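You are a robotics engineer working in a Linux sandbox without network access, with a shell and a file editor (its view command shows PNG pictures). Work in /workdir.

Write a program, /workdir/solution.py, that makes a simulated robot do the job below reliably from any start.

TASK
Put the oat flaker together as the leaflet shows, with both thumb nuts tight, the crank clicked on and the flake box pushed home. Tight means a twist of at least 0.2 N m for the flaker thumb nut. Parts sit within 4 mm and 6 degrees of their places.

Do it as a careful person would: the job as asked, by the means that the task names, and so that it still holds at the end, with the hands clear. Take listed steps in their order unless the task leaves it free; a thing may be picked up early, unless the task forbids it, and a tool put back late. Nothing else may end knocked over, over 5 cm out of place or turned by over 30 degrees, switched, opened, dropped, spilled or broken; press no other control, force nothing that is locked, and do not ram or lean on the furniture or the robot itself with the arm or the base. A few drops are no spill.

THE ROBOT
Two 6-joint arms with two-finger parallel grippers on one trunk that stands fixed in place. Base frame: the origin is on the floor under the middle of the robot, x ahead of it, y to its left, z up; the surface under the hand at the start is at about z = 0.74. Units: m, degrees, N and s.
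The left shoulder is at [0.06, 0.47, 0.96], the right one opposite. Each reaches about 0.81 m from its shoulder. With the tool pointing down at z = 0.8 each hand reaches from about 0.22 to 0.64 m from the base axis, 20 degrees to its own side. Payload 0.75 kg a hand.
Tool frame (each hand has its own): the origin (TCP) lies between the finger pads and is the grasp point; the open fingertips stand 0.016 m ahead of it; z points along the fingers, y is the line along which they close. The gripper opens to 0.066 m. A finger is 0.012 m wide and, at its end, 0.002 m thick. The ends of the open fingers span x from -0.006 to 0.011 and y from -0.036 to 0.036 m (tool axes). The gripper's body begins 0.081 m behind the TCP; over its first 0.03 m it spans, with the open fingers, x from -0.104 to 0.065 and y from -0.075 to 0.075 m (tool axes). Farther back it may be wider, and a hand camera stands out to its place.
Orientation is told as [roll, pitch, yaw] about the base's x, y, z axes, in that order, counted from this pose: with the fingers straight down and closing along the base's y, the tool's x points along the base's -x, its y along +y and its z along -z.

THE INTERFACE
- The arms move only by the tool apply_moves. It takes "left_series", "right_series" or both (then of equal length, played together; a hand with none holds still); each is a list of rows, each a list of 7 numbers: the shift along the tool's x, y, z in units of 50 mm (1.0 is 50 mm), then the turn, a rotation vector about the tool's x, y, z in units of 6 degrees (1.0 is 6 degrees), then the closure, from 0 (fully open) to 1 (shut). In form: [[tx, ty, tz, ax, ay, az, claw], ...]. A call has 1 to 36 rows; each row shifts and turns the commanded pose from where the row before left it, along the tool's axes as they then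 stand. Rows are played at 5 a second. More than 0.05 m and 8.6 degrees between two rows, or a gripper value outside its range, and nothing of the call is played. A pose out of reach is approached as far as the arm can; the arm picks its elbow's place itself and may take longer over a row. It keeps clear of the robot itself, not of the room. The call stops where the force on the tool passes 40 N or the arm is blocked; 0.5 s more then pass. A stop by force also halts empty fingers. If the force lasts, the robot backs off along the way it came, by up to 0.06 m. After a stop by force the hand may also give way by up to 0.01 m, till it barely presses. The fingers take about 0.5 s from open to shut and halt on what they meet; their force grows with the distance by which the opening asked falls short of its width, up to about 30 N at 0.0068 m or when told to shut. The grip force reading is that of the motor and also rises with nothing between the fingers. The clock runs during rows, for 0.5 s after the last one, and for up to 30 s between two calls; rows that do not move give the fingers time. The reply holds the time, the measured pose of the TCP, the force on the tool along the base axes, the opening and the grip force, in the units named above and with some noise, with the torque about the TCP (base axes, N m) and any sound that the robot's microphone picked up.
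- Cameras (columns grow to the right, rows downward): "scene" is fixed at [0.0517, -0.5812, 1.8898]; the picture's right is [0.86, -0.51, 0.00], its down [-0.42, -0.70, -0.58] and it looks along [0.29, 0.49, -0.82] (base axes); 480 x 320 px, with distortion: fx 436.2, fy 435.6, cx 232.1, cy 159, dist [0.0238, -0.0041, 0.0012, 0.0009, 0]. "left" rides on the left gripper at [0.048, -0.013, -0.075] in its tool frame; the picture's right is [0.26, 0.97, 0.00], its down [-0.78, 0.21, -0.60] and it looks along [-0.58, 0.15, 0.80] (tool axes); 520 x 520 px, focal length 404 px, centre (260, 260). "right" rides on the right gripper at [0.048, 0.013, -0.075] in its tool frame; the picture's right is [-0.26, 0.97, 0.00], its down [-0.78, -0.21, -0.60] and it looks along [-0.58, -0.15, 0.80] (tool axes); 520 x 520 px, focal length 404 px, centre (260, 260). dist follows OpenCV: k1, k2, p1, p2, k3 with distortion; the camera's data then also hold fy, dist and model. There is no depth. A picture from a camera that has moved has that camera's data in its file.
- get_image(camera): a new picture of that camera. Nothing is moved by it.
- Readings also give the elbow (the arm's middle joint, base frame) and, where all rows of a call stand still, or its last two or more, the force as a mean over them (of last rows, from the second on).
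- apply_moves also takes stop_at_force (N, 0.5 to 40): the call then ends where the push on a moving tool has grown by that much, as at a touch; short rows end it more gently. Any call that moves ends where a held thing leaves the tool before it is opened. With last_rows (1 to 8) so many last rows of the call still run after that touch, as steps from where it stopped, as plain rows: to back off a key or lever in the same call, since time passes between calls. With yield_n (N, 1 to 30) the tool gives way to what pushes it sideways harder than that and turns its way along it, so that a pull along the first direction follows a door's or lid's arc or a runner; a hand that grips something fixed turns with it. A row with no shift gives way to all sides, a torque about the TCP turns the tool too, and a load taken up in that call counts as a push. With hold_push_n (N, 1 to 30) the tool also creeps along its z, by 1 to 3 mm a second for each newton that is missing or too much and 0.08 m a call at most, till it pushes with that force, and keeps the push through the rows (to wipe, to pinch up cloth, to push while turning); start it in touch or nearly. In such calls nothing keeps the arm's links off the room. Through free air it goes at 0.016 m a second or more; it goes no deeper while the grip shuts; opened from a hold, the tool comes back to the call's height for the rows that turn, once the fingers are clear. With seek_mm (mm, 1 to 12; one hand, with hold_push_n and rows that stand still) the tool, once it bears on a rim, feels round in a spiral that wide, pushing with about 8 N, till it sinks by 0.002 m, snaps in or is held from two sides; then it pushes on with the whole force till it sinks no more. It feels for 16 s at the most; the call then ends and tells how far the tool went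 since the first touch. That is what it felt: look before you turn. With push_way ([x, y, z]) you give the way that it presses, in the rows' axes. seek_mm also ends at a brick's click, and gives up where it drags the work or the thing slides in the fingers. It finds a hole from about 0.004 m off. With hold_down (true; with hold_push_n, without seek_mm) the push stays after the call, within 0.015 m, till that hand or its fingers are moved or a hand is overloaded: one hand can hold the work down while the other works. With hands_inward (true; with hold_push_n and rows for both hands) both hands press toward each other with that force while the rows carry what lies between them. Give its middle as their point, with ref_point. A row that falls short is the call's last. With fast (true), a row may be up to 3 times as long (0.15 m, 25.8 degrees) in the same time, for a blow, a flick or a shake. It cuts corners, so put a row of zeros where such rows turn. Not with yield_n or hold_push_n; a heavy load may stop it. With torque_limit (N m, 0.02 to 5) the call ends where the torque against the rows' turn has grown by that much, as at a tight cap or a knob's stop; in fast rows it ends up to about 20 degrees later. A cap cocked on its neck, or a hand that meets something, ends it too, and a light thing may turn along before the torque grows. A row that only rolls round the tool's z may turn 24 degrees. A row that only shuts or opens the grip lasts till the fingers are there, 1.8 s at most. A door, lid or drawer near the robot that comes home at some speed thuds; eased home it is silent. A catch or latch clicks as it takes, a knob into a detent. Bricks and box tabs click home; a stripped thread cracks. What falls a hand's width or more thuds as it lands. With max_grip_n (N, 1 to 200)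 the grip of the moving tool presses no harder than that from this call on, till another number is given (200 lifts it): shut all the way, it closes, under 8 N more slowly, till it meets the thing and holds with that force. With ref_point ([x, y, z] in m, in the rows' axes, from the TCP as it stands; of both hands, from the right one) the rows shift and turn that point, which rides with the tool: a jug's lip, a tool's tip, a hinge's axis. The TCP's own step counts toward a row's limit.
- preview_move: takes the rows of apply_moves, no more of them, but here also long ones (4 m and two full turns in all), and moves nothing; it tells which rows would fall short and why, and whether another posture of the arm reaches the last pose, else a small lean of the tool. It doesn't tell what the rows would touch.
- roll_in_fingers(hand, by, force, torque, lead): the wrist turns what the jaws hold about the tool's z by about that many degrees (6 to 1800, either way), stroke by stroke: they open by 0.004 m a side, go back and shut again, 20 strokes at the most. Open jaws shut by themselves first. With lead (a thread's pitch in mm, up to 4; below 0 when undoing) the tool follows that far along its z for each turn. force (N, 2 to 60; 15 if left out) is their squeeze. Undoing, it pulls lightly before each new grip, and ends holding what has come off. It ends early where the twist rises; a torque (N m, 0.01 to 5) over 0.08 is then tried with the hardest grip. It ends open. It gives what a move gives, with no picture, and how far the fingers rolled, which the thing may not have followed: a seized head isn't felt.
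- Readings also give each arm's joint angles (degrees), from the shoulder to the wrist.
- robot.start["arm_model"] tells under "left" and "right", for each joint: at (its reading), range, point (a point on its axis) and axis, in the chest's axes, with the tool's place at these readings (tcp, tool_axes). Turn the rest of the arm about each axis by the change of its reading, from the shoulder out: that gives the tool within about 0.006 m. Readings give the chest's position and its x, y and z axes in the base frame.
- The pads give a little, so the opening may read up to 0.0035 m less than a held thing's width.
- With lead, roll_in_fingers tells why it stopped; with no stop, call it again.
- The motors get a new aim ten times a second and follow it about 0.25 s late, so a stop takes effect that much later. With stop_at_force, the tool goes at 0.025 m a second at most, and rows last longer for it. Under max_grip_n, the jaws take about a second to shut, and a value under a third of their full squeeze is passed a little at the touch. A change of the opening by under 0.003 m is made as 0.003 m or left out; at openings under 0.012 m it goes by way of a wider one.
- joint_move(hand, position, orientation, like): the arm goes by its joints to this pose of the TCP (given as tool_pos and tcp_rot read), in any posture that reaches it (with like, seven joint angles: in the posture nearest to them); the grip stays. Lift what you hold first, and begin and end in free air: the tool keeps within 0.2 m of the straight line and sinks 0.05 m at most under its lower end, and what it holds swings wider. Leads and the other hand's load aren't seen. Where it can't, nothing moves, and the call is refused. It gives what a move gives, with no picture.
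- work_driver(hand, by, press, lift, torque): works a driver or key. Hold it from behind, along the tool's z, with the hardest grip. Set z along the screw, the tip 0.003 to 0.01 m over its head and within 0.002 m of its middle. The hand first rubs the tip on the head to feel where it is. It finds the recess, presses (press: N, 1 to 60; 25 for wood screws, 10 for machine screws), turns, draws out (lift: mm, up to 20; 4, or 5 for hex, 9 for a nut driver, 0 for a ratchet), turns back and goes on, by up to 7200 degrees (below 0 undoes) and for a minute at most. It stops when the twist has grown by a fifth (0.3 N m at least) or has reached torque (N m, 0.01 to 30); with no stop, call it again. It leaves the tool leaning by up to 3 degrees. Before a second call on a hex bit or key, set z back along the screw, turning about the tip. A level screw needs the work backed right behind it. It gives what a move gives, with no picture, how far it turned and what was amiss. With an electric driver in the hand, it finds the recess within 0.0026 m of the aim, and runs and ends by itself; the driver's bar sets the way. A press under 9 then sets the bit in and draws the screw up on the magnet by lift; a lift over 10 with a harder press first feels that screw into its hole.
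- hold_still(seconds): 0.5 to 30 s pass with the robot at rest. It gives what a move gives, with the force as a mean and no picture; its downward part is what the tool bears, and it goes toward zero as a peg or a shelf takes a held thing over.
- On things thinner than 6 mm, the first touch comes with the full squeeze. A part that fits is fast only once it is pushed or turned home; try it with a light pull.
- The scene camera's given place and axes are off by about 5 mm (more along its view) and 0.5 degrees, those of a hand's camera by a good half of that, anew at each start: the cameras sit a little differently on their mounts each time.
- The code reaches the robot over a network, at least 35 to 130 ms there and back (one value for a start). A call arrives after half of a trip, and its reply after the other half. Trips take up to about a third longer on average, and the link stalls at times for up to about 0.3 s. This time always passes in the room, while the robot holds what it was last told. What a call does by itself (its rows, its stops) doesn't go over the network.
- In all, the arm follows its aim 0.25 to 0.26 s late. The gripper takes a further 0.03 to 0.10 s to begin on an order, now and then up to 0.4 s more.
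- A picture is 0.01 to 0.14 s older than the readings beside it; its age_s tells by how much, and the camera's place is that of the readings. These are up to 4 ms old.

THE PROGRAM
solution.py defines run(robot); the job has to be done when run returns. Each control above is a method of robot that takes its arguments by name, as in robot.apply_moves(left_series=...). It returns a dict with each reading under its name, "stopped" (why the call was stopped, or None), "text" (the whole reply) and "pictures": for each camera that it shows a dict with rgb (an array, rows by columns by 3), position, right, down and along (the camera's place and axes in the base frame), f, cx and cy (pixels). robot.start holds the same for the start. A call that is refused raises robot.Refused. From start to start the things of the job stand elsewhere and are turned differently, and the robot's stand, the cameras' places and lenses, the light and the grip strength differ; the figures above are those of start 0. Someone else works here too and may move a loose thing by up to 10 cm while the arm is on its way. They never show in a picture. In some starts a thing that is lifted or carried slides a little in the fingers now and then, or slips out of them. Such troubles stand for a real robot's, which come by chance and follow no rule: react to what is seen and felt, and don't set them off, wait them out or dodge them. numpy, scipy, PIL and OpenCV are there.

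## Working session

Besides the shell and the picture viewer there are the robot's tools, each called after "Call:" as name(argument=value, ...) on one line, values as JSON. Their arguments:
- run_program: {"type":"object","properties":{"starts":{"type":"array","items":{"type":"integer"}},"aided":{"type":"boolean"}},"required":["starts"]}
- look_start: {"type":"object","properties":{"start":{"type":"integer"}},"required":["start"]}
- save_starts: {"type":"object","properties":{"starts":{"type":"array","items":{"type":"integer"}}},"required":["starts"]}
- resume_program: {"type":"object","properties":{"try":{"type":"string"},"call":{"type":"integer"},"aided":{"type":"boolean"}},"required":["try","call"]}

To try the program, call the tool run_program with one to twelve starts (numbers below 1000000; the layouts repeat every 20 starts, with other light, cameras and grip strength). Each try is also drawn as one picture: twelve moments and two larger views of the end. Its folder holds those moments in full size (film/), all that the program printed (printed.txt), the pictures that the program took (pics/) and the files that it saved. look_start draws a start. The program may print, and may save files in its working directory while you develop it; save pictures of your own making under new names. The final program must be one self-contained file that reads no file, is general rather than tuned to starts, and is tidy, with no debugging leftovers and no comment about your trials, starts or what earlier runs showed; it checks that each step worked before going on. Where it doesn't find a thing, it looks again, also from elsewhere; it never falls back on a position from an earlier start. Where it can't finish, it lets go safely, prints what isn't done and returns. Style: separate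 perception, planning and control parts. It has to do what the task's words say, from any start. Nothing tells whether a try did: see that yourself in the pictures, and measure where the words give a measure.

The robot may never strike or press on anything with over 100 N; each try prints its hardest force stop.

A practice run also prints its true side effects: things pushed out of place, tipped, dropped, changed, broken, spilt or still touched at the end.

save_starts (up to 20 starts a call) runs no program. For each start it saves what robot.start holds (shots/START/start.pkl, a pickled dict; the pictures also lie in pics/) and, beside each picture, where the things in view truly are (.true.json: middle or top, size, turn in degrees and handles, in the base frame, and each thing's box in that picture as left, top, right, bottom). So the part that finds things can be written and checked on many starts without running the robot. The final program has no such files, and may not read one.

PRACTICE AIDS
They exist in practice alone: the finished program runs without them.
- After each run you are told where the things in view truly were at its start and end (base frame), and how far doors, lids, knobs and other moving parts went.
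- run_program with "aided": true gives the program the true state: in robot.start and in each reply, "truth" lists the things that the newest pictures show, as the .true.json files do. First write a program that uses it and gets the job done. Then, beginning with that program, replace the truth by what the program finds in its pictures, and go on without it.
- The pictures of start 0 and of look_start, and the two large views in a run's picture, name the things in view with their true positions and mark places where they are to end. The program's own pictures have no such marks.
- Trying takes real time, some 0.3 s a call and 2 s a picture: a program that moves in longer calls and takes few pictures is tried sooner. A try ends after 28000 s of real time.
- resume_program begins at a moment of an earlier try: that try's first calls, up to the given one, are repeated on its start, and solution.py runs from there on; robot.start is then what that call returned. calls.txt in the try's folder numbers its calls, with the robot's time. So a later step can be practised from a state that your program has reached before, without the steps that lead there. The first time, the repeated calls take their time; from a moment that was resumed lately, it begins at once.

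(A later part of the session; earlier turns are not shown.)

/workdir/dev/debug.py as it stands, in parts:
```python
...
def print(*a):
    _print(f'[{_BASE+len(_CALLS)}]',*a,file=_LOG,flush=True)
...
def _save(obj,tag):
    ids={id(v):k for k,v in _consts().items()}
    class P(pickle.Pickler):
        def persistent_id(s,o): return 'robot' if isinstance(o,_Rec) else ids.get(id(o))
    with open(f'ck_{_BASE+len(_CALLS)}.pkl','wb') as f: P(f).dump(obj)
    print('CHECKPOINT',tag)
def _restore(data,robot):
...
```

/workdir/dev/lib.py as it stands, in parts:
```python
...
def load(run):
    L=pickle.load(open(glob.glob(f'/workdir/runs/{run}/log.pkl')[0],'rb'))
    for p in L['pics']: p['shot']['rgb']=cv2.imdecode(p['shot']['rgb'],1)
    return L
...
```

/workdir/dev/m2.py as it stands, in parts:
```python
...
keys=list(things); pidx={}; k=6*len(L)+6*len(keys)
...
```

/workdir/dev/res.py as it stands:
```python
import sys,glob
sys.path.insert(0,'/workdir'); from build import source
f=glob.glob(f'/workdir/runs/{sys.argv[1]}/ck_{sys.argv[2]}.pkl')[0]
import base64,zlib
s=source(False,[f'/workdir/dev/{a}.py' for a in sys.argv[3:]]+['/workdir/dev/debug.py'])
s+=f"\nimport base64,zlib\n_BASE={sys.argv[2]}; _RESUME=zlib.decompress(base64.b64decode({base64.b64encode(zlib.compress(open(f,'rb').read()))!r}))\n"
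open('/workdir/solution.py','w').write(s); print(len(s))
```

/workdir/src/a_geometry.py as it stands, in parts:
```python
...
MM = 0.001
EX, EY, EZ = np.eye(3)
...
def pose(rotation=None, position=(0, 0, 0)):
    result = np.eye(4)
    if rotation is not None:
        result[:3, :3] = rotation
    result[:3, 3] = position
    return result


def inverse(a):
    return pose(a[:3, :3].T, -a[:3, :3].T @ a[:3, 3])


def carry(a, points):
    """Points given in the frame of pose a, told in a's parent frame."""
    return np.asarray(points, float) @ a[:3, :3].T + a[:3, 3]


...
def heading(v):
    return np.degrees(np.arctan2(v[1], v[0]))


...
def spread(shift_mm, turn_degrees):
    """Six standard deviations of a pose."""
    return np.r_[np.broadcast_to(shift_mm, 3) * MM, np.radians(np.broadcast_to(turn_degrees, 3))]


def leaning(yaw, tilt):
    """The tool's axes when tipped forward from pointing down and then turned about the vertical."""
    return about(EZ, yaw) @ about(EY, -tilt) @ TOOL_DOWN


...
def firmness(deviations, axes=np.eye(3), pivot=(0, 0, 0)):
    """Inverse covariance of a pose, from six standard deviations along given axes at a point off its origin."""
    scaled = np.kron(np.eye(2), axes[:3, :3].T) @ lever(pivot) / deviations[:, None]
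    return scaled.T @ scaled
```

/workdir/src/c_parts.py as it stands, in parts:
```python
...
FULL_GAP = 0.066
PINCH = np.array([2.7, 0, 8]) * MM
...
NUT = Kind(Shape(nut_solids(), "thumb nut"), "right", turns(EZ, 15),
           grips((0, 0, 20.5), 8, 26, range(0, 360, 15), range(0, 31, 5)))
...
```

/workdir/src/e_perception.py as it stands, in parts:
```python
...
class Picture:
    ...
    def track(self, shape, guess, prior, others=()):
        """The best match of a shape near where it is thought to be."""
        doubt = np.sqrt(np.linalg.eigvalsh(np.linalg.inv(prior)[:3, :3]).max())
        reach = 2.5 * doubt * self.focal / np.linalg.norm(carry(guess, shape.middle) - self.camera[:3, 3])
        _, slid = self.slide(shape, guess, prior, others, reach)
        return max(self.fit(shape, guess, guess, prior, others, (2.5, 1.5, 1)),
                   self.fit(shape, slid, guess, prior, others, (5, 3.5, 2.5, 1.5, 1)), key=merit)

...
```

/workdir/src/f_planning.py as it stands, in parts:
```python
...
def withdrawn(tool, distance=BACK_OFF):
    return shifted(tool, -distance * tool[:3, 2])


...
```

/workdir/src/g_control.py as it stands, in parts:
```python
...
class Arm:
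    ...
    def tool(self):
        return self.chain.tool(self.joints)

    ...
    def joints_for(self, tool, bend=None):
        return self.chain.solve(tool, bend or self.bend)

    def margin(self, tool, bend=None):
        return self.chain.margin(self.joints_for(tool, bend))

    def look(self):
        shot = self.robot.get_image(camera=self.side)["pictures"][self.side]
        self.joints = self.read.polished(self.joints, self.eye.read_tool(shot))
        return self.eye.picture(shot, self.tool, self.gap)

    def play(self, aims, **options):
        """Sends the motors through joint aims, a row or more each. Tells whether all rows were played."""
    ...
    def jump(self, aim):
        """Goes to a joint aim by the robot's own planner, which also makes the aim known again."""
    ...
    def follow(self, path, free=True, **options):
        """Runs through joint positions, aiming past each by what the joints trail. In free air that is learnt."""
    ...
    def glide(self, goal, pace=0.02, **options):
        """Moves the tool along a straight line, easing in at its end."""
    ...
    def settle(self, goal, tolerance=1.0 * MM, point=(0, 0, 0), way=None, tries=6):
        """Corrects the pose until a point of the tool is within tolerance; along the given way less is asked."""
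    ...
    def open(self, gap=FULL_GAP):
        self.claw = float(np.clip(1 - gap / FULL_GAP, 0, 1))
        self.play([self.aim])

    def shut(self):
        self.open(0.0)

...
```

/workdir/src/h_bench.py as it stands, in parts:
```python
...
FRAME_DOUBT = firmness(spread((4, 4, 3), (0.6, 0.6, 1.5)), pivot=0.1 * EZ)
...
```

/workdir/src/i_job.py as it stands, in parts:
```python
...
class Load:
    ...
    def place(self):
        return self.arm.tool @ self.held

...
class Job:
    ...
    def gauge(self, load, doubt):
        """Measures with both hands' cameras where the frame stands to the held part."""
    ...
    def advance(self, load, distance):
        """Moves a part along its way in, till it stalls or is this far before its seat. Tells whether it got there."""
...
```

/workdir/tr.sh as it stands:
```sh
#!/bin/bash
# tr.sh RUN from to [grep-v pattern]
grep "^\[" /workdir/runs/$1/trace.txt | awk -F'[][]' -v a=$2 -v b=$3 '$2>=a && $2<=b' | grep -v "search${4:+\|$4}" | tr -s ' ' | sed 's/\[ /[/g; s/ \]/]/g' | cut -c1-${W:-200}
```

Call:
run_program(starts=[15,9,3,10], aided=true)

```text
start 15: the program ran to its end; ended at 516 s after 335 calls; force stops 0; side effects: flaker nut0 is still touched; picture: runs/021_start15/film.png
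truly, at the start (base frame, m): short-axle roller middle [0.551, -0.14, 0.759], turned -147.0 degrees; long-axle roller middle [0.484, -0.144, 0.759], turned 147.0 degrees; bearing block middle [0.339, 0.341, 0.758], turned -90.0 degrees; bearing block middle [0.338, 0.406, 0.758], turned -90.0 degrees; flaker cover middle [0.433, 0.363, 0.755], turned -90.0 degrees; hopper middle [0.538, 0.352, 0.78], turned 0.0 degrees; flake box middle [0.446, 0.461, 0.77], turned -90.0 degrees; flaker thumb nut middle [0.373, -0.2, 0.757], turned -100.0 degrees; flaker thumb nut middle [0.319, -0.191, 0.757], turned -100.0 degrees; crank middle [0.378, -0.127, 0.755], turned 170.0 degrees; oat flaker frame middle [0.475, 0.13, 0.817], turned -90.0 degrees; flaker parts tray middle [0.438, 0.401, 0.745], turned -90.0 degrees; flaker fittings tray middle [0.437, -0.151, 0.745], turned -100.0 degrees; flaker leaflet middle [0.731, 0.148, 0.873], turned -86.0 degrees
truly, at the end (base frame, m): short-axle roller middle [0.45, 0.061, 0.832], turned 0.0 degrees; long-axle roller middle [0.42, 0.044, 0.832], turned 1.0 degrees; bearing block middle [0.435, 0.023, 0.851], turned 90.0 degrees; bearing block middle [0.435, 0.097, 0.851], turned 91.0 degrees; flaker cover middle [0.434, 0.06, 0.876], turned -90.0 degrees; hopper middle [0.539, 0.352, 0.78], turned 0.0 degrees; flake box middle [0.446, 0.461, 0.77], turned -90.0 degrees; flaker thumb nut middle [0.395, 0.096, 0.892], turned 147.0 degrees; flaker thumb nut middle [0.318, -0.191, 0.757], turned -100.0 degrees; crank middle [0.378, -0.127, 0.755], turned 170.0 degrees; oat flaker frame middle [0.435, 0.06, 0.817], turned -89.0 degrees; flaker fittings tray middle [0.436, -0.151, 0.745], turned -100.0 degrees; flaker parts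 tray middle [0.438, 0.401, 0.745], turned -90.0 degrees; flaker leaflet middle [0.731, 0.148, 0.873], turned -86.0 degrees
truly, parts that move: brown gift box lid flap turns from 90 (shut) to 0 (open) degrees: 0 at the start, 0 to 0 on the way, 0 at the end; brown gift box lid turns from 90 (shut) to 0 (open) degrees: 0 at the start, 0 to 0 on the way, 0 at the end; brown gift box right lid wing turns from 90 (shut) to 0 (open) degrees: 0 at the start, 0 to 0 on the way, 0 at the end; brown gift box left lid wing turns from 90 (shut) to 0 (open) degrees: 0 at the start, 0 to 0 on the way, 0 at the end; brown gift box back wall turns from 90 (shut) to 0 (open) degrees: -0 at the start, -0 to -0 on the way, -0 at the end; brown gift box left back ear turns from 90 (shut) to 0 (open) degrees: 0 at the start, 0 to 0 on the way, 0 at the end
real 569s cpu 52s pics 115

start 9: the program ran to its end; ended at 461 s after 315 calls; force stops 0; side effects: flaker nut0 is still touched; picture: runs/021_start9/film.png
truly, at the start (base frame, m): short-axle roller middle [0.641, -0.31, 0.759], turned -154.0 degrees; long-axle roller middle [0.574, -0.307, 0.759], turned 141.0 degrees; bearing block middle [0.425, 0.156, 0.758], turned -90.0 degrees; bearing block middle [0.425, 0.221, 0.758], turned -90.0 degrees; flaker cover middle [0.52, 0.178, 0.755], turned -90.0 degrees; hopper middle [0.625, 0.165, 0.78], turned 0.0 degrees; flake box middle [0.533, 0.276, 0.77], turned -90.0 degrees; flaker thumb nut middle [0.457, -0.351, 0.757], turned -106.0 degrees; flaker thumb nut middle [0.404, -0.336, 0.757], turned -106.0 degrees; crank middle [0.47, -0.279, 0.755], turned 164.0 degrees; oat flaker frame middle [0.575, -0.02, 0.817], turned -90.0 degrees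; flaker fittings tray middle [0.527, -0.309, 0.745], turned -106.0 degrees; flaker parts tray middle [0.525, 0.216, 0.745], turned -90.0 degrees
truly, at the end (base frame, m): short-axle roller middle [0.452, 0.0, 0.832], turned -102.0 degrees; long-axle roller middle [0.423, -0.018, 0.832], turned 7.0 degrees; bearing block middle [0.432, 0.034, 0.851], turned -83.0 degrees; bearing block middle [0.442, -0.038, 0.851], turned -83.0 degrees; flaker cover middle [0.436, -0.002, 0.876], turned -83.0 degrees; hopper middle [0.625, 0.165, 0.78], turned 0.0 degrees; flake box middle [0.533, 0.276, 0.77], turned -90.0 degrees; flaker thumb nut middle [0.394, 0.03, 0.892], turned 35.0 degrees; flaker thumb nut middle [0.404, -0.336, 0.757], turned -106.0 degrees; crank middle [0.47, -0.279, 0.755], turned 164.0 degrees; oat flaker frame middle [0.437, -0.002, 0.817], turned -82.0 degrees; flaker parts tray middle [0.525, 0.216, 0.745], turned -90.0 degrees; flaker fittings tray middle [0.528, -0.309, 0.745], turned -106.0 degrees; flaker leaflet middle [0.841, -0.002, 0.873], turned -88.0 degrees
truly, parts that move: brown gift box lid flap turns from 90 (shut) to 0 (open) degrees: 0 at the start, 0 to 0 on the way, 0 at the end; brown gift box lid turns from 90 (shut) to 0 (open) degrees: 0 at the start, 0 to 0 on the way, 0 at the end; brown gift box left lid wing turns from 90 (shut) to 0 (open) degrees: 0 at the start, 0 to 0 on the way, 0 at the end; brown gift box right lid wing turns from 90 (shut) to 0 (open) degrees: 0 at the start, 0 to 0 on the way, 0 at the end
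real 530s cpu 38s pics 102

start 3: the program ran to its end; ended at 480 s after 320 calls; force stops 0; side effects: flaker nut0 is still touched; picture: runs/021_start3/film.png
truly, at the start (base frame, m): short-axle roller middle [0.572, -0.281, 0.759], turned -133.0 degrees; long-axle roller middle [0.508, -0.301, 0.759], turned 162.0 degrees; bearing block middle [0.391, 0.224, 0.758], turned -75.0 degrees; bearing block middle [0.374, 0.287, 0.758], turned -75.0 degrees; flaker cover middle [0.477, 0.27, 0.755], turned -75.0 degrees; hopper middle [0.582, 0.285, 0.78], turned 15.0 degrees; flake box middle [0.465, 0.368, 0.77], turned -75.0 degrees; flaker thumb nut middle [0.415, -0.385, 0.757], turned -85.0 degrees; flaker thumb nut middle [0.36, -0.389, 0.757], turned -85.0 degrees; crank middle [0.401, -0.312, 0.755], turned -175.0 degrees; oat flaker frame middle [0.525, -0.02, 0.817], turned -90.0 degrees; flaker fittings tray middle [0.464, -0.32, 0.745], turned -85.0 degrees; flaker parts tray middle [0.472, 0.308, 0.745], turned -75.0 degrees
truly, at the end (base frame, m): short-axle roller middle [0.455, 0.005, 0.832], turned 5.0 degrees; long-axle roller middle [0.426, -0.012, 0.832], turned 5.0 degrees; bearing block middle [0.444, -0.032, 0.851], turned 95.0 degrees; bearing block middle [0.437, 0.041, 0.851], turned -85.0 degrees; flaker cover middle [0.44, 0.005, 0.876], turned 95.0 degrees; hopper middle [0.582, 0.285, 0.78], turned 15.0 degrees; flake box middle [0.465, 0.368, 0.77], turned -75.0 degrees; flaker thumb nut middle [0.398, 0.038, 0.892], turned 35.0 degrees; flaker thumb nut middle [0.359, -0.39, 0.757], turned -85.0 degrees; crank middle [0.4, -0.313, 0.755], turned -175.0 degrees; oat flaker frame middle [0.44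, 0.005, 0.817], turned -85.0 degrees; flaker parts tray middle [0.472, 0.308, 0.745], turned -75.0 degrees; flaker leaflet middle [0.79, 0.048, 0.873], turned -92.0 degrees; flaker fittings tray middle [0.463, -0.321, 0.745], turned -85.0 degrees
truly, parts that move: brown gift box lid flap turns from 90 (shut) to 0 (open) degrees: 0 at the start, 0 to 0 on the way, 0 at the end; brown gift box left lid wing turns from 90 (shut) to 0 (open) degrees: 0 at the start, 0 to 0 on the way, 0 at the end; brown gift box lid turns from 90 (shut) to 0 (open) degrees: 0 at the start, 0 to 0 on the way, 0 at the end; brown gift box right lid wing turns from 90 (shut) to 0 (open) degrees: 0 at the start, 0 to 0 on the way, 0 at the end
real 534s cpu 41s pics 104

start 10: the program ran to its end; ended at 514 s after 330 calls; force stops 0; side effects: flaker nut0 is still touched; picture: runs/021_start10/film.png
truly, at the start (base frame, m): short-axle roller middle [0.634, -0.194, 0.759], turned -150.0 degrees; long-axle roller middle [0.567, -0.194, 0.759], turned 144.0 degrees; bearing block middle [0.425, 0.367, 0.758], turned -83.0 degrees; bearing block middle [0.417, 0.431, 0.758], turned -83.0 degrees; flaker cover middle [0.517, 0.401, 0.755], turned -83.0 degrees; hopper middle [0.622, 0.403, 0.78], turned 7.0 degrees; flake box middle [0.517, 0.5, 0.77], turned -83.0 degrees; flaker thumb nut middle [0.453, -0.244, 0.757], turned -103.0 degrees; flaker thumb nut middle [0.399, -0.232, 0.757], turned -103.0 degrees; crank middle [0.462, -0.171, 0.755], turned 167.0 degrees; oat flaker frame middle [0.575, 0.13, 0.817], turned -90.0 degrees; flaker fittings tray middle [0.52, -0.198, 0.745], turned -103.0 degrees; flaker parts tray middle [0.517, 0.439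, 0.745], turned -83.0 degrees
truly, at the end (base frame, m): short-axle roller middle [0.447, 0.042, 0.832], turned -2.0 degrees; long-axle roller middle [0.417, 0.028, 0.832], turned -2.0 degrees; bearing block middle [0.43, 0.006, 0.851], turned 88.0 degrees; bearing block middle [0.434, 0.078, 0.851], turned -92.0 degrees; flaker cover middle [0.431, 0.041, 0.876], turned -92.0 degrees; hopper middle [0.622, 0.403, 0.78], turned 7.0 degrees; flake box middle [0.517, 0.5, 0.77], turned -83.0 degrees; flaker thumb nut middle [0.394, 0.08, 0.892], turned 140.0 degrees; flaker thumb nut middle [0.402, -0.231, 0.757], turned -103.0 degrees; crank middle [0.465, -0.171, 0.755], turned 167.0 degrees; oat flaker frame middle [0.432, 0.042, 0.817], turned -92.0 degrees; flaker fittings tray middle [0.522, -0.198, 0.745], turned -103.0 degrees; flaker parts tray middle [0.517, 0.439, 0.745], turned -83.0 degrees; flaker leaflet middle [0.824, 0.143, 0.873], turned -96.0 degrees
truly, parts that move: brown gift box lid flap turns from 90 (shut) to 0 (open) degrees: 0 at the start, 0 to 0 on the way, 0 at the end; brown gift box left lid wing turns from 90 (shut) to 0 (open) degrees: 0 at the start, 0 to 0 on the way, 0 at the end; brown gift box lid turns from 90 (shut) to 0 (open) degrees: 0 at the start, 0 to 0 on the way, 0 at the end; brown gift box back wall turns from 90 (shut) to 0 (open) degrees: -0 at the start, -0 to -0 on the way, -0 at the end; brown gift box left back ear turns from 90 (shut) to 0 (open) degrees: 0 at the start, 0 to 0 on the way, 0 at the end; brown gift box right lid wing turns from 90 (shut) to 0 (open) degrees: 0 at the start, 0 to 0 on the way, 0 at the end
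real 559s cpu 38s pics 103
```

```bash
cd /workdir; for s in 15 9 3 10; do echo == $s; grep -c "sought" runs/021_start$s/trace.txt; grep "CHECKPOINT\|lined\|sought\|>>" runs/021_start$s/trace.txt | tr -s ' ' | sed 's/\[ /[/g; s/ \]/]/g; s/apply_moves the .* tool went since the first touch//; s/CHECKPOINT/CK/' | grep -v "CK fit\|roller" | cut -c1-90; done; ./tr.sh 021_start9 305 320 "held"
```

```text
== 15
0
[122] CK holding
[135] lined up [-1.1 -0.4 12.9 -0.6 0.3 -0.3] [-1.8 -2.2 -2.6]
[159] CK holding
[173] lined up [-0.8 1.5 14.2 0.8 0.2 0.5] [-2.3 -5.6 -2.2]
[199] CK holding
[213] lined up [0.6 -0.7 31.1 0.4 0.1 -0.] [2.2 -2.7 -0.2]
[239] CK holding
[250] lined up [-0. -0.6 28.5 0.2 0.2 0.] [-1.5 1.8 -0.1]
[277] CK holding
[291] lined up [-1.1 0.8 34. 0.4 0.2 -0.] [2. -1.3 -2.3]
[318] CK holding
[330] lined up [-0.5 -0.2 27.8 -0.6 0.3 0.] [-3. -3.9 -0.7]
[330] CK nut over stud
== 9
3
[93] CK holding
[105] lined up [-0.1 0.4 14.6 0.4 -0. 0.4] [-0.3 -1.3 -2.]
[130] CK holding
[144] lined up [6.6 -4.1 21.6 -0.6 -0.3 0.3] [4.9 2.6 3.3]
[147] >> : [-0.008, 0.0025, -0.0197] / stopped in row 5 (right hand): it sank and bears ag
[149] sought [-0.6 0.7 0.4 2.1 1.4 0.1] [2.6 0.7 -2.9]
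[172] CK holding
[186] lined up [1.1 -2.2 35. 0. 0.3 0.5] [-0.2 -0.7 1.]
[189] >> : [-0.0036, 0.0013, -0.0245] / stopped in row 5 (left hand): it sank and bears ag
[191] sought [-1.7 0.1 -1.5 -1.3 -1.1 -1.1] [0.4 -0.9 1.7]
[214] CK holding
[225] lined up [-0.2 -0. 31.3 0.2 0.1 -0.] [-1.7 2.5 -0.3]
[231] >> : [-0.001, -0.0001, -0.0056] / stopped in row 5 (left hand): it sank and bears ag
[233] sought [-0.9 0.1 0.1 -0.2 0.6 0.1] [-1.7 1.7 0.7]
[257] CK holding
[267] lined up [0.4 -0.3 38.1 -0.1 0.1 0.3] [0.2 0.1 0.9]
[296] CK holding
[309] lined up [0. -0.5 29.9 -0.5 0.4 -0.] [1.5 3.7 -0.8]
[309] CK nut over stud
== 3
1
[98] CK holding
[109] lined up [-0.6 -0.1 15.9 -0.1 0.1 0.2] [-1. -1.4 -2.3]
[137] CK holding
[151] lined up [-0.7 -0.4 15. 0.5 0.4 0.2] [-1.1 0.2 -2.3]
[179] CK holding
[193] lined up [-1.1 -0.1 26. 0.8 0.1 0.4] [-2.6 4.8 1.2]
[220] CK holding
[232] lined up [-0.5 -0.1 28.4 0.3 0.1 -0.2] [3.2 -2.8 -0.9]
[238] >> : [-0.0001, 0.0, -0.0089] / stopped in row 5 (left hand): it sank and bears again
[240] sought [1.3 -0.1 0.4 0.2 -1.2 0.2] [0.1 1.2 -1.1]
[264] CK holding
[276] lined up [0.2 0.4 35.2 0.1 -0. 0.1] [5.9 -6.7 -0.9]
[302] CK holding
[315] lined up [-1.3 0.4 27.1 -0.6 0.1 -0.1] [-2.5 -4.2 -1.6]
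[315] CK nut over stud
== 10
0
[103] CK holding
[117] lined up [-0.4 -0.2 14.2 -0.5 -0. -0.2] [-3.6 -4.5 -2.5]
[141] CK holding
[153] lined up [-0.2 0.2 14.6 0.3 0.4 -0.] [0.9 0.1 -2.]
[182] CK holding
[196] lined up [0.1 -0.1 30.3 0.6 0.1 0.2] [2. -2.3 -1.1]
[223] CK holding
[237] lined up [-0.3 -0.9 28.1 0.2 0.2 0.1] [-0.5 -0.5 -0.1]
[266] CK holding
[280] lined up [-0.5 1. 32.2 0.5 0.3 0.1] [-0.3 0.2 -0.5]
[309] CK holding
[323] lined up [0.4 -0.4 28.2 -0.4 0. -0.2] [0.5 1.4 -0.4]
[323] CK nut over stud
[305] pic98 track thumb nut q0.59 s69 at [390.1 27.4 895.4] 142.2 [-0.2 0. 0.1 0.2 0.1 -0.2]
[305] pic98 track flaker q0.61 s232 at [434.1 -3.7 738.4] 7.5 [-0.4 0. 0.4 0.1 -0. 0.]
[306] pic99 track flaker q0.58 s330 at [439.1 -1.8 740.7] 7.9 [4.7 1.9 2.7 0.3 -0.4 0.4]
[306] pic99 track thumb nut q0.75 s23 at [393.4 28.2 897.9] 142.6 [-0.2 -0. -0. 0. -0. 0.]
[306] cam [0.41 0.14 -0.39 -0.05 0.01 -0.04] sd [0.5 0.4 0.5 0.7 0.7 5.5]
[306] cam [-0.16 -0.03 -0.01 0.02 -0.03 0.] sd [5.5 5.2 1.5 5.4 5.2 19.]
[306] gauged [-1.2 -0.5 24.6 -0.5 0.6 -0.3] [2. 3.8 -1.2]
[309] lined up [0. -0.5 29.9 -0.5 0.4 -0.] [1.5 3.7 -0.8]
[309] CHECKPOINT nut over stud
[310] advance [-0.1 -2. 22.1 -0.2 -0. -0.2] [3.2 4.9 0.1]
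[311] advance [-0.8 0.4 12.4 0.1 -0.1 -0.1] [0.8 0.5 0.9]
[312] advance [-0.3 0.9 6.1 0.3 -0.2 0.] [0.3 1.8 9.6]
[313] advance [-0.2 1.2 6. 0.4 -0.2 0.] [-3.9 -4.4 13.2]
[314] pic100 track thumb nut q0.61 s76 at [390.4 28.3 876.2] 142.3 [-0.7 -0.4 -0.1 -1.3 2.5 -0.2]
[314] pic100 track flaker q0.54 s150 at [434.3 -3.2 738.] 7.6 [0. 0.4 -0.2 0.1 -0.3 0.1]
[315] pic101 track flaker q0.58 s316 at [439.2 -1.4 740.6] 8.2 [4.9 2.2 2.4 0.2 -0.4 0.7]
[315] pic101 track thumb nut q0.55 s17 at [394.1 29.6 878.7] 142.9 [0.1 0.1 0.2 0.1 -0. 0.]
[315] cam [0.69 -0.14 0.31 -0.07 0.25 -0.15] sd [0.5 0.4 0.5 0.7 0.6 5.]
[315] cam [0.15 0.06 0.23 0.06 -0.04 0.] sd [5.9 5.6 2.6 6.3 6.3 19.]
[315] gauged [-0.1 0.2 5.8 -0.6 2.6 -0.2] [-3.9 -4.4 13.2]
```

```bash
cd /workdir && cat > dev/ex9.py <<'E'
def experiment(job,load):
    bench,arm,step=job.bench,load.arm,load.step
    job.advance(load,6*MM); job.gauge(load,spread(1,.5))
    axis=carry(load.frame,step.seat[:3,3]); out=heading(axis-arm.chain.shoulder)
    h=load.distance
    def at(yaw,tilt=25): 
        R=leaning(out+yaw,tilt); return pose(R,axis+EZ*(h+21.5*MM)-R@np.array([2.7,0,9.5])*MM)
    print('margins',[round(arm.margin(at(y))) for y in range(-90,91,15)])
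    arm.open(.038); arm.glide(withdrawn(arm.tool,.02)); arm.glide(withdrawn(at(50),.02)); arm.glide(at(50),.005)
    for k in range(16):
        arm.settle(at(50),1.2*MM,PINCH,tries=2)
        pic=arm.look(); s=pic.track(NUT.shape,pose(None,axis+EZ*h),firmness(spread(2,.5)),[(bench.flaker,load.frame)])
        f=pic.track(bench.flaker,load.frame,FRAME_DOUBT,[(NUT.shape,s.place)])
        print('NUT',k,(carry(inverse(f.place),s.place[:3,3])-step.seat[:3,3])/MM,[(t['name'][-3:],t.get('middle'),t.get('turn')) for t in _CALLS[-1][2].get('truth') or [] if 'nut' in t['name']][:1])
        axis[:2]=s.place[:2,3]; h=s.place[2,3]-axis[2]
        arm.shut(); tq=[arm.moment@arm.tool[:3,2]]
        for a,b in ((50,20),(20,-15),(-15,-50)):
            ok=arm.follow([arm.joints_for(at(y)) for y in np.linspace(a,b,6)[1:]],free=False); tq.append(arm.moment@arm.tool[:3,2])
        print('  TQ',np.array(tq),arm.moment,arm.force,arm.gap,arm.reply[arm.side+'_gripper_force'],np.degrees(arm.joints-arm.aim))
        arm.open(.038)
        if max(np.abs(tq))>.5 and k>1: break
        arm.follow([arm.joints_for(at(y)) for y in np.linspace(-50,50,15)[1:]])
E
python dev/res.py 021_start9 309 ex9; head -c 600 shots/9/pics/*right*.true.json
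```

```text
126074
{"time_s": 0.0, "things": [{"name": "short-axle roller", "centre": [0.641, -0.31, 0.759], "size": [0.03, 0.03, 0.092], "yaw": -154.0, "tilt": 90, "foot_top_z": [0.744, 0.774], "box": [146, 345, 224, 373]}, {"name": "long-axle roller", "centre": [0.574, -0.307, 0.759], "size": [0.03, 0.03, 0.122], "yaw": 141.0, "tilt": 90, "foot_top_z": [0.744, 0.774], "box": [111, 307, 221, 337]}, {"name": "bearing block", "centre": [0.425, 0.156, 0.758], "size": [0.025, 0.056, 0.029], "yaw": -90.0, "tilt": 0, "foot_top_z": [0.744, 0.772]}, {"name": "bearing block", "centre": [0.425, 0.221, 0.758], "size": [0.
```

Call:
resume_program(try="021_start9", call=309, aided=true)

```text
start 9: the program ran to its end; ended at 462 s after 7 calls; force stops 0; side effects: flaker nut0 is still touched; picture: runs/022_start9/film.png
truly, at the start (base frame, m): short-axle roller middle [0.641, -0.31, 0.759], turned -154.0 degrees; long-axle roller middle [0.574, -0.307, 0.759], turned 141.0 degrees; bearing block middle [0.425, 0.156, 0.758], turned -90.0 degrees; bearing block middle [0.425, 0.221, 0.758], turned -90.0 degrees; flaker cover middle [0.52, 0.178, 0.755], turned -90.0 degrees; hopper middle [0.625, 0.165, 0.78], turned 0.0 degrees; flake box middle [0.533, 0.276, 0.77], turned -90.0 degrees; flaker thumb nut middle [0.457, -0.351, 0.757], turned -106.0 degrees; flaker thumb nut middle [0.404, -0.336, 0.757], turned -106.0 degrees; crank middle [0.47, -0.279, 0.755], turned 164.0 degrees; oat flaker frame middle [0.575, -0.02, 0.817], turned -90.0 degrees; flaker fittings tray middle [0.527, -0.309, 0.745], turned -106.0 degrees; flaker parts tray middle [0.525, 0.216, 0.745], turned -90.0 degrees
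truly, at the end (base frame, m): short-axle roller middle [0.452, 0.0, 0.832], turned -104.0 degrees; long-axle roller middle [0.423, -0.018, 0.832], turned 7.0 degrees; bearing block middle [0.432, 0.034, 0.851], turned -83.0 degrees; bearing block middle [0.442, -0.038, 0.851], turned -83.0 degrees; flaker cover middle [0.436, -0.002, 0.876], turned -83.0 degrees; hopper middle [0.625, 0.165, 0.78], turned 0.0 degrees; flake box middle [0.533, 0.276, 0.77], turned -90.0 degrees; flaker thumb nut middle [0.394, 0.03, 0.892], turned 34.0 degrees; flaker thumb nut middle [0.404, -0.336, 0.757], turned -106.0 degrees; crank middle [0.47, -0.279, 0.755], turned 164.0 degrees; oat flaker frame middle [0.437, -0.002, 0.817], turned -82.0 degrees; flaker parts tray middle [0.525, 0.216, 0.745], turned -90.0 degrees; flaker fittings tray middle [0.528, -0.309, 0.745], turned -106.0 degrees; flaker leaflet middle [0.841, -0.002, 0.873], turned -88.0 degrees
OverflowError: cannot convert float infinity to integer
real 18s cpu 2s pics 2
```

```bash
cd /workdir && sed -i "s/round(arm.margin(at(y)))/round(max(-99,arm.margin(at(y))))/; s/tilt=25/tilt=30/; s/t.get('middle'),t.get('turn')/t.get('centre'),t.get('yaw')/" dev/ex9.py && python dev/res.py 021_start9 309 ex9
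```

```text
126082
```

Call:
resume_program(try="021_start9", call=309, aided=true)

```text
start 9: the program ran to its end; ended at 664 s after 134 calls; force stops 0; side effects: none; picture: runs/023_start9/film.png
truly, at the start (base frame, m): short-axle roller middle [0.641, -0.31, 0.759], turned -154.0 degrees; long-axle roller middle [0.574, -0.307, 0.759], turned 141.0 degrees; bearing block middle [0.425, 0.156, 0.758], turned -90.0 degrees; bearing block middle [0.425, 0.221, 0.758], turned -90.0 degrees; flaker cover middle [0.52, 0.178, 0.755], turned -90.0 degrees; hopper middle [0.625, 0.165, 0.78], turned 0.0 degrees; flake box middle [0.533, 0.276, 0.77], turned -90.0 degrees; flaker thumb nut middle [0.457, -0.351, 0.757], turned -106.0 degrees; flaker thumb nut middle [0.404, -0.336, 0.757], turned -106.0 degrees; crank middle [0.47, -0.279, 0.755], turned 164.0 degrees; oat flaker frame middle [0.575, -0.02, 0.817], turned -90.0 degrees; flaker fittings tray middle [0.527, -0.309, 0.745], turned -106.0 degrees; flaker parts tray middle [0.525, 0.216, 0.745], turned -90.0 degrees
truly, at the end (base frame, m): short-axle roller middle [0.452, 0.001, 0.832], turned -172.0 degrees; long-axle roller middle [0.423, -0.017, 0.832], turned 8.0 degrees; bearing block middle [0.432, 0.035, 0.851], turned -82.0 degrees; bearing block middle [0.442, -0.037, 0.851], turned -83.0 degrees; flaker cover middle [0.437, -0.001, 0.876], turned -82.0 degrees; hopper middle [0.625, 0.165, 0.78], turned 0.0 degrees; flake box middle [0.533, 0.276, 0.77], turned -90.0 degrees; flaker thumb nut middle [0.393, 0.03, 0.887], turned -133.0 degrees; flaker thumb nut middle [0.404, -0.336, 0.757], turned -106.0 degrees; crank middle [0.47, -0.279, 0.755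], turned 164.0 degrees; oat flaker frame middle [0.436, -0.001, 0.817], turned -82.0 degrees; flaker parts tray middle [0.525, 0.216, 0.745], turned -90.0 degrees; flaker fittings tray middle [0.528, -0.309, 0.745], turned -106.0 degrees; flaker leaflet middle [0.841, -0.002, 0.873], turned -88.0 degrees
real 300s cpu 9s pics 18
```

```bash
cd /workdir && ./tr.sh 023_start9 314 2000 "pic\|cam\|held"
```

```text
[314] advance [-0.8 0.9 6.1 0.2 0.1 -0.3] [-3.9 -6.4 1.1]
[316] gauged [-0.2 0.1 5.8 -0.7 2.4 -0.3] [-3.9 -6.4 1.1]
[316] margins [-99, 3, 11, 17, 20, 22, 23, 22, 20, 17, 11, 3, -99]
[323] NUT 0 [0.44 -0.21 5.88] [('nut', [0.393, 0.03, 0.892], 34.0)]
[327] TQ [0.02 0.07 -0.01 -0.01] [0.1 -0.04 0.07] [-0.9 -4.5 -0.5] 0.0248 32.3 [-0.03 -0.13 0.59 0.23 -0.42 -0.64]
[330] NUT 1 [0.63 -0.45 5.7] [('nut', [0.393, 0.03, 0.892], -66.0)]
[334] TQ [0.01 -0.01 0. -0.06] [-0.03 -0.04 0.05] [-2.8 -5.1 -1.2] 0.0252 32.9 [-0.04 -0.24 0.87 0.55 -0.52 -1.07]
[338] NUT 2 [0.59 -0.31 5.38] [('nut', [0.393, 0.03, 0.891], -167.0)]
[342] TQ [0.03 0.04 0.06 -0.03] [0.01 -0.07 0.04] [-3.6 -6.5 0.3] 0.0258 32.7 [0.04 -0.17 0.79 0.1 -0.43 -0.53]
[345] NUT 3 [0.6 -0.48 5.22] [('nut', [0.393, 0.03, 0.891], 92.0)]
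[349] TQ [-0.02 0.09 0.03 -0.02] [0.11 -0.08 0.08] [-1.4 -2.7 0.2] 0.0258 32.8 [-0. 0.01 0.6 0.22 -0.38 -0.46]
[352] NUT 4 [0.35 -0.51 4.91] [('nut', [0.393, 0.03, 0.891], -10.0)]
[356] TQ [0.01 0.03 0.06 -0.05] [0.06 -0.17 0.08] [-2.3 -4.6 1.1] 0.0252 32.9 [0.05 -0.2 0.83 0.25 -0.47 -0.59]
[359] NUT 5 [0.33 -0.93 4.81] [('nut', [0.393, 0.03, 0.891], -108.0)]
[363] TQ [-0.02 0.04 0.02 -0.08] [-0.01 -0.03 0.08] [-2. -2.6 -0.1] 0.0248 33.1 [0.05 -0.27 1.06 0.5 -0.82 -1.27]
[368] NUT 6 [0.12 -0.94 4.57] [('nut', [0.393, 0.03, 0.89], 151.0)]
[372] TQ [0.05 0.07 -0.05 -0.04] [-0.01 -0.07 0.04] [-4.1 -6.1 0.7] 0.0254 32.9 [0.06 -0.21 1. 0.47 -0.67 -1.09]
[375] NUT 7 [0.14 -0.76 4.17] [('nut', [0.393, 0.03, 0.89], 51.0)]
[379] TQ [-0.02 -0.03 -0.03 -0.12] [-0.03 -0.09 0.12] [-1.3 -3.2 0.] 0.0258 33.7 [0.04 -0.46 1.21 0.21 -0.88 -1.]
[382] NUT 8 [-0.06 -0.72 3.84] [('nut', [0.393, 0.03, 0.89], -50.0)]
[386] TQ [0.05 0.07 0.02 -0.04] [0.03 0.02 0.06] [-4.4 -5.8 1.1] 0.0256 32.5 [0.07 -0.46 1.28 0.34 -0.79 -0.64]
[390] NUT 9 [-0.47 -0.36 3.37] [('nut', [0.393, 0.03, 0.889], -149.0)]
[394] TQ [0.04 0.1 0.06 0.] [0.07 0.01 0.04] [-2.4 -5.4 1.2] 0.0252 32.9 [0.02 -0.35 1.04 0.1 -0.62 -0.55]
[397] NUT 10 [-0.81 -0.27 3.01] [('nut', [0.393, 0.03, 0.889], 110.0)]
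[401] TQ [0.03 0.04 0. -0.13] [-0.15 0.02 0.07] [-2. -4.1 0.9] 0.025 32.9 [0.02 -0.37 1.21 0.13 -0.78 -1.22]
[404] NUT 11 [-0.8 -0.34 2.73] [('nut', [0.393, 0.03, 0.889], 10.0)]
[408] TQ [-0.1 0. -0.01 -0.01] [0.03 0.11 0.04] [-2.6 -6.7 0.6] 0.0256 33.2 [0.03 -0.01 0.58 0.3 -0.12 -0.51]
[412] NUT 12 [-0.83 -0.34 2.5] [('nut', [0.393, 0.03, 0.889], -91.0)]
[416] TQ [-0.05 -0. 0.06 -0.] [0.02 0.17 0.03] [-4. -4.8 -0.1] 0.0258 32.7 [0.01 -0.36 1.42 0.12 -1.06 -0.51]
[420] NUT 13 [-0.81 -0.48 2.3] [('nut', [0.393, 0.03, 0.888], 169.0)]
[424] TQ [0.04 -0.02 0.03 -0.04] [-0.01 -0.15 0.03] [-2.3 -5. -0.2] 0.0256 33.1 [-0.09 -0.38 1.19 0.48 -0.8 -0.99]
[428] NUT 14 [-0.86 -0.75 2.14] [('nut', [0.393, 0.03, 0.888], 69.0)]
[432] TQ [0.06 0.03 0.06 -0.03] [-0.01 -0.05 0.03] [-3.5 -5.8 0.8] 0.025 32.9 [0.02 -0.27 1.18 0.1 -0.93 -0.73]
[437] NUT 15 [-1.07 -0.91 1.96] [('nut', [0.393, 0.03, 0.888], -31.0)]
[441] TQ [0.02 0.04 0.04 0.02] [0.05 0.05 0.01] [-4.8 -8.1 0.8] 0.0252 33.4 [0.01 0.03 0.44 0.42 -0.15 -0.54]
```

```bash
cd /workdir; cat > dev/ex10.py <<'E'
def experiment(job,load):
    bench,arm,step=job.bench,load.arm,load.step
    arm.claw=1-.038/FULL_GAP; arm.jump(arm.joints-arm.lags.mean(0))
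    axis=carry(load.frame,step.seat[:3,3]); out=heading(axis-arm.chain.shoulder)
    h=.0017
    def at(yaw,tilt=30): 
        R=leaning(out+yaw,tilt); return pose(R,axis+EZ*(h+21.5*MM)-R@np.array([2.7,0,9.5])*MM)
    tight=0
    for k in range(12):
        arm.settle(at(50),1.2*MM,PINCH,tries=2)
        pic=arm.look(); s=pic.track(NUT.shape,pose(None,axis+EZ*h),firmness(spread(2,.5)),[(bench.flaker,load.frame)])
        f=pic.track(bench.flaker,load.frame,FRAME_DOUBT,[(NUT.shape,s.place)])
        print('NUT',k,(carry(inverse(f.place),s.place[:3,3])-step.seat[:3,3])/MM,[(t.get('centre'),t.get('yaw')) for t in _CALLS[-1][2].get('truth') or [] if 'nut' in t['name'] or 'frame' in t['name']][::2])
        axis[:2]=s.place[:2,3]; h=s.place[2,3]-axis[2]
        arm.shut()
        if not tight:
            ok=arm.follow([arm.joints_for(at(y)) for y in np.linspace(50,-50,15)[1:]],free=False,torque_limit=.2)
            print('  TQ',ok,heading(arm.tool[:3,2])-out,arm.moment@arm.tool[:3,2],arm.moment,arm.force)
            if not ok: tight=1; arm.open(.038); arm.jump(arm.aim)
        else:
            tight+=1
            for y in np.arange(46,-11,-4):
                arm.play([arm.joints_for(at(y))-arm.lags.mean(0)])
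                print('  TQ',y,round(heading(arm.tool[:3,2])-out,1),round(arm.moment@arm.tool[:3,2],2),arm.moment,arm.force,np.degrees(arm.joints-arm.aim)[3:])
        arm.open(.038)
        if tight>2: break
        arm.follow([arm.joints_for(at(y)) for y in np.linspace(heading(arm.tool[:3,2])-out,50,15)[1:]])
E
python dev/res.py 021_start9 309 ex10; tail -2 runs/023_start9/calls.txt | cut -c1-200
```

```text
126182
442 660.6 s apply_moves
443 664.2 s apply_moves
```

Call:
resume_program(try="023_start9", call=443, aided=true)

```text
start 9: the program ran to its end; ended at 769 s after 83 calls; force stops 0; side effects: none; picture: runs/024_start9/film.png
truly, at the start (base frame, m): short-axle roller middle [0.641, -0.31, 0.759], turned -154.0 degrees; long-axle roller middle [0.574, -0.307, 0.759], turned 141.0 degrees; bearing block middle [0.425, 0.156, 0.758], turned -90.0 degrees; bearing block middle [0.425, 0.221, 0.758], turned -90.0 degrees; flaker cover middle [0.52, 0.178, 0.755], turned -90.0 degrees; hopper middle [0.625, 0.165, 0.78], turned 0.0 degrees; flake box middle [0.533, 0.276, 0.77], turned -90.0 degrees; flaker thumb nut middle [0.457, -0.351, 0.757], turned -106.0 degrees; flaker thumb nut middle [0.404, -0.336, 0.757], turned -106.0 degrees; crank middle [0.47, -0.279, 0.755], turned 164.0 degrees; oat flaker frame middle [0.575, -0.02, 0.817], turned -90.0 degrees; flaker fittings tray middle [0.527, -0.309, 0.745], turned -106.0 degrees; flaker parts tray middle [0.525, 0.216, 0.745], turned -90.0 degrees
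truly, at the end (base frame, m): short-axle roller middle [0.452, 0.001, 0.832], turned -171.0 degrees; long-axle roller middle [0.423, -0.017, 0.832], turned 8.0 degrees; bearing block middle [0.432, 0.036, 0.851], turned -82.0 degrees; bearing block middle [0.442, -0.037, 0.851], turned -83.0 degrees; flaker cover middle [0.437, 0.0, 0.876], turned -82.0 degrees; hopper middle [0.625, 0.165, 0.78], turned 0.0 degrees; flake box middle [0.533, 0.276, 0.77], turned -90.0 degrees; flaker thumb nut middle [0.393, 0.031, 0.886], turned 9.0 degrees; flaker thumb nut middle [0.404, -0.336, 0.757], turned -106.0 degrees; crank middle [0.47, -0.279, 0.755], turned 164.0 degrees; oat flaker frame middle [0.436, -0.001, 0.817], turned -82.0 degrees; flaker parts tray middle [0.525, 0.216, 0.745], turned -90.0 degrees; flaker fittings tray middle [0.528, -0.309, 0.745], turned -106.0 degrees
real 160s cpu 5s pics 8
```

```bash
cd /workdir && ./tr.sh 024_start9 0 2000 "pic\|cam\|held"
```

```text
[310] resume drift [-0.99 0.74 -2.4 0.19 0.11 -0.13] 0.0655
[310] resume drift [0.14 -1.76 -24.52 13.36 -3.66 68.23] 0.0382
[314] NUT 0 [-1.13 -0.87 1.62] [([0.393, 0.03, 0.887], -133.0), ([0.436, -0.001, 0.817], -82.0)]
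[316] TQ True -50.14293244908802 -0.0137476180228296 [0.05 0.08 0.05] [-1.1 -3.3 3.]
[321] NUT 1 [-1.04 -1.92 1.29] [([0.393, 0.03, 0.887], 124.0), ([0.436, -0.001, 0.817], -82.0)]
[323] TQ True -49.79296471200275 0.024563483759415233 [0.14 0.11 0.06] [-2.1 -4.3 2.7]
[328] NUT 2 [-1.16 -2.18 1.17] [([0.393, 0.03, 0.887], 25.0), ([0.436, -0.001, 0.817], -82.0)]
[330] TQ True -49.22790596765801 -0.08701552151273277 [0.04 -0.07 0.12] [-0.5 -1.9 1.9]
[335] NUT 3 [-1.19 -1.97 0.76] [([0.393, 0.03, 0.887], -80.0), ([0.436, -0.001, 0.817], -82.0)]
[337] TQ True -50.19056696086733 0.08600714155739166 [0.28 0.11 0.07] [-3. -5.9 0.6]
[342] NUT 4 [-1.17 -2.14 0.58] [([0.393, 0.03, 0.886], 179.0), ([0.436, -0.001, 0.817], -82.0)]
[344] TQ True -49.552617776246194 -0.0871321261309457 [-0.06 0.21 0.08] [-3.1 -4.5 0.8]
[347] NUT 5 [-1.16 -1.85 0.12] [([0.393, 0.031, 0.886], 79.0), ([0.436, -0.001, 0.817], -82.0)]
[349] >> apply_moves stopped in row 8 (right hand): the torque grew by the amount asked; the commanded pose is now the measured one
[349] TQ False 4.132165413930871 0.14960745629750485 [-0.15 -0.27 -0.35] [-0.2 0.4 0.2]
[354] NUT 6 [-0.95 -1.81 0.07] [([0.393, 0.031, 0.886], 26.0), ([0.436, -0.001, 0.817], -82.0)]
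[356] TQ 46 47.2 -0.04 [-0.12 0.17 0.16] [1.2 1. 5.7] [0.18 0.98 -0.85]
[357] TQ 42 42.6 -0.19 [-0.15 0.26 0.38] [4.4 2.7 4.4] [0.2 0.43 -1.63]
[358] TQ 38 38.5 -0.23 [-0.1 0.29 0.44] [3.7 3.1 5.5] [-0.06 0.53 -1.8]
[359] TQ 34 34.8 -0.33 [-0.12 0.21 0.5] [3.3 1.6 4.9] [0.34 0.5 -2.64]
[360] TQ 30 30.1 -0.37 [-0.07 0.3 0.6] [3. 0.8 4.5] [-0.24 0.41 -2.09]
[361] TQ 26 26.4 -0.38 [-0.13 0.25 0.57] [3.4 2.2 5.5] [0.22 0.28 -2.99]
[362] TQ 22 22.4 -0.41 [-0.18 0.32 0.63] [3.9 2.9 4.] [0.29 0.12 -3.42]
[363] TQ 18 18.7 -0.45 [-0.09 0.12 0.57] [1.6 1.4 4.3] [0.68 0.02 -3.3]
[364] TQ 14 14.4 -0.34 [-0.04 0.18 0.48] [3.8 3.4 4.7] [0.5 -0.06 -2.74]
[365] TQ 10 10.6 -0.29 [-0.02 0.15 0.41] [2.2 4. 4.3] [0.55 0.19 -2.53]
[366] TQ 6 6.1 -0.17 [-0.01 0.2 0.29] [2.5 4.3 3.6] [0.04 0.29 -1.51]
[367] TQ 2 2.4 -0.15 [-0.04 0.18 0.25] [2.2 2.5 1.3] [0.41 -0.15 -1.44]
[368] TQ -2 -1.4 -0.11 [0.1 0.06 0.19] [2.2 3.2 1.6] [0.59 -0.04 -1.4]
[369] TQ -6 -5.6 -0.02 [0.2 0.24 0.2] [0.6 0.2 0.4] [0.4 -0.06 -0.78]
[370] TQ -10 -9.4 -0.22 [0.12 0.1 0.35] [3.5 3.8 0.8] [0.42 -0.47 -1.92]
[375] NUT 7 [-1.16 -1.13 -0.21] [([0.393, 0.031, 0.886], 11.0), ([0.436, -0.001, 0.817], -82.0)]
[377] TQ 46 46.6 -0.26 [-0.12 0.16 0.41] [3.4 3.2 3.8] [0.12 0.18 -1.98]
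[378] TQ 42 42.9 -0.27 [-0.02 0.07 0.35] [2.1 1.2 5.5] [0.17 0.51 -1.93]
[379] TQ 38 38.8 -0.18 [-0.08 0.1 0.27] [2.5 2.8 5.1] [0.56 0.14 -1.82]
[380] TQ 34 34.6 -0.1 [-0.04 0.16 0.21] [3.1 3.8 4.1] [0.04 0.36 -0.76]
[381] TQ 30 30.6 -0.09 [-0.08 0.29 0.27] [4.8 3.7 4.] [0.15 0.35 -0.39]
[382] TQ 26 26.6 -0.24 [-0.15 0.23 0.4] [4.8 5.6 2.5] [0.09 0.39 -1.8]
[383] TQ 22 22.2 -0.4 [0.03 0.23 0.59] [4.6 4.5 3.3] [-0.04 0.08 -2.55]
[384] TQ 18 18.0 -0.38 [-0.03 0.2 0.54] [4.3 5.3 2.7] [-0. -0.14 -2.89]
[385] TQ 14 14.6 -0.38 [-0.01 0.11 0.5] [4.4 4.9 2.2] [0.37 0.25 -3.01]
[386] TQ 10 10.5 -0.32 [0. 0.15 0.45] [3.6 3.3 2.1] [0.5 -0.34 -2.57]
[387] TQ 6 5.8 -0.26 [0.02 0.16 0.38] [2.6 3.5 2.5] [-0.25 0.07 -1.39]
[388] TQ 2 2.3 -0.22 [-0.01 0.14 0.32] [2.6 3. 0.8] [0.2 0.38 -1.85]
[389] TQ -2 -1.5 -0.13 [0.11 0.06 0.22] [1.6 1. 0.] [0.48 0.04 -1.56]
[390] TQ -6 -5.9 0.02 [0.11 0.02 0.03] [1.6 0.9 0.9] [0.13 -0.12 -0.28]
[391] TQ -10 -9.3 -0.22 [0.1 0.04 0.31] [2.9 2.7 -0.2] [0.41 -0.83 -1.65]
```

```bash
cd /workdir; cat dev/mont.py; cd dev; cat > z2.py <<'E'
from lib import *
L=pickle.load(open('/workdir/runs/004_start15/log.pkl','rb'))
print(type(L), L.keys() if isinstance(L,dict) else len(L))
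M=pickle.load(open('/workdir/tmp/m2.pkl','rb')); print([type(m) for m in M]); print(M[1].keys() if isinstance(M[1],dict) else M[1][0])
E
python z2.py; cat m2.py | head -40
```

```text
import sys, pickle, cv2, numpy as np
def montage(ims, cols, path, labels=None):
    h=max(i.shape[0] for i in ims); w=max(i.shape[1] for i in ims); out=[]
    for k,im in enumerate(ims):
        o=np.zeros((h,w,3),np.uint8); o[:im.shape[0],:im.shape[1]]=im
        if labels: cv2.putText(o,str(labels[k]),(4,14),0,0.45,(0,0,0),3); cv2.putText(o,str(labels[k]),(4,14),0,0.45,(0,255,255),1)
        out.append(o)
    while len(out)%cols: out.append(out[0]*0)
    cv2.imwrite(path,np.vstack([np.hstack(out[r:r+cols]) for r in range(0,len(out),cols)]))
if __name__=='__main__':
    L=pickle.load(open(sys.argv[1]+'/log.pkl','rb')); idx=[int(a) for a in sys.argv[3:]]
    montage([L[i]['pic']['rgb'][::-1,::-1,::-1].copy() if L[i]['cam']!='scene' else L[i]['pic']['rgb'][:,:,::-1] for i in idx],int(sys.argv[2]),'/workdir/tmp/a.png',[f"{i} {L[i]['tag']}" for i in idx])
<class 'list'> 57
[<class 'dict'>, <class 'dict'>, <class 'list'>]
dict_keys([('short', (0.551, -0.14, 0.759)), ('long', (0.484, -0.144, 0.759)), ('block', (0.339, 0.341, 0.758)), ('block', (0.338, 0.406, 0.758)), ('cover', (0.433, 0.363, 0.755)), ('hopper', (0.538, 0.352, 0.78)), ('box', (0.446, 0.461, 0.77)), ('nut', (0.373, -0.2, 0.757)), ('nut', (0.319, -0.191, 0.757)), ('crank', (0.378, -0.127, 0.755)), ('frame', (0.475, 0.13, 0.817))])
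from pm import *
import os
np.set_printoptions(precision=1,suppress=True,linewidth=200)
L=pickle.load(open('/workdir/runs/004_start15/log.pkl','rb'))
things0,cams=pickle.load(open('/workdir/tmp/m1.pkl','rb')); things=dict(things0)
P={n:dict(v) for n,v in P0.items()}
if len(sys.argv)>1:
    P,things,cams=pickle.load(open('/workdir/tmp/m2.pkl','rb')); exec(sys.argv[1])
Pp={n:dict(v) for n,v in P.items()}
KNOWN=dict(frame='bl bw tz',block='h fx yo',cover='x y h',hopper='x y h',box='fy fh',short='r a b',long='r a b',crank='r g1',nut='h')
keys=list(things); pidx={}; k=6*len(L)+6*len(keys)
for n in P:
    for a in P[n]: pidx[n,a]=k; k+=1
NV=k
Gs=[feats(l['pic']['rgb']) for l in L]; masks={s:finger_mask(s) for s in ('left','right')}
def corners(n,p): return np.vstack([x for _,x in FN[n](NS(**p))])*MM
for sig in ((6,6,5,5,4,4,3,3,2,2,1.5,1.5,1,1,1) if len(sys.argv)==1 else (2,2,1.5,1.5,1.5,1,1,1,1,.7,.7,.7)):
    SH={n:Shape(FN[n](NS(**P[n]))) for n in FN}
    dC={n:np.array([(corners(n,{**P[n],a:P[n][a]+.01})-corners(n,P[n]))/.01 for a in P[n]]) for n in P}
    H=np.zeros((NV,NV)); g=np.zeros(NV); Q={}; Qi={}
    for i,l in enumerate(L):
        Ci=inverse(cams[i]); items=[(SH[n],Ci@T) for (n,_),T in things.items()]
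        for j,(sh,T) in enumerate(items):
            n=keys[j][0]
            if np.linalg.norm(T[:3,3])>.42 or T[2,3]<.03: continue
            S=samples(sh,T,items[:j]+items[j+1:])
            if len(S.u)<20: continue
            w0=S.w*masks[l['cam']][S.u[:,1].astype(int),S.u[:,0].astype(int)]
            s,e=profiles(Gs[i],S.u,S.n,sig*3); _,gc,cur=jac(S,T); r,w,q=assoc(s,e,cur,sig); w=w*w0/sig**2/4
            gw=gc@cams[i][:3,:3].T; W=things[keys[j]]; Xw=carry(W,S.P)
            dP=dC[n][:,S.a]*S.f[None,:,None]+dC[n][:,S.b]*(1-S.f[None,:,None])
            J=np.c_[-gw,-np.cross(Xw-cams[i][:3,3],gw),gw,np.cross(Xw-W[:3,3],gw),np.einsum('pnk,nk->np',dP,gw@W[:3,:3])]
            ix=np.r_[6*i+np.arange(6),6*len(L)+6*j+np.arange(6),[pidx[n,a] for a in P[n]]]
            H[np.ix_(ix,ix)]+=(J.T*w)@J; g[ix]+=(J.T*w)@r
            Q[n]=Q.get(n,0)+np.array([(q*w0).sum(),w0.sum()]); Qi[i]=Qi.get(i,0)+np.array([(q*w0).sum(),w0.sum()])
        H[6*i+np.arange(6),6*i+np.arange(6)]+=spread(10,3)**-2.
    for j,key in enumerate(keys):
        sp=spread((.4,.4,.3 if key[0]!='frame' else .02),(.05,.05,.4)); 
        if key[0] in('frame','box','crank'): sp[:2]=(3e-3,.4e-3)
        if key[0]=='crank': sp[3:5]=.02
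```

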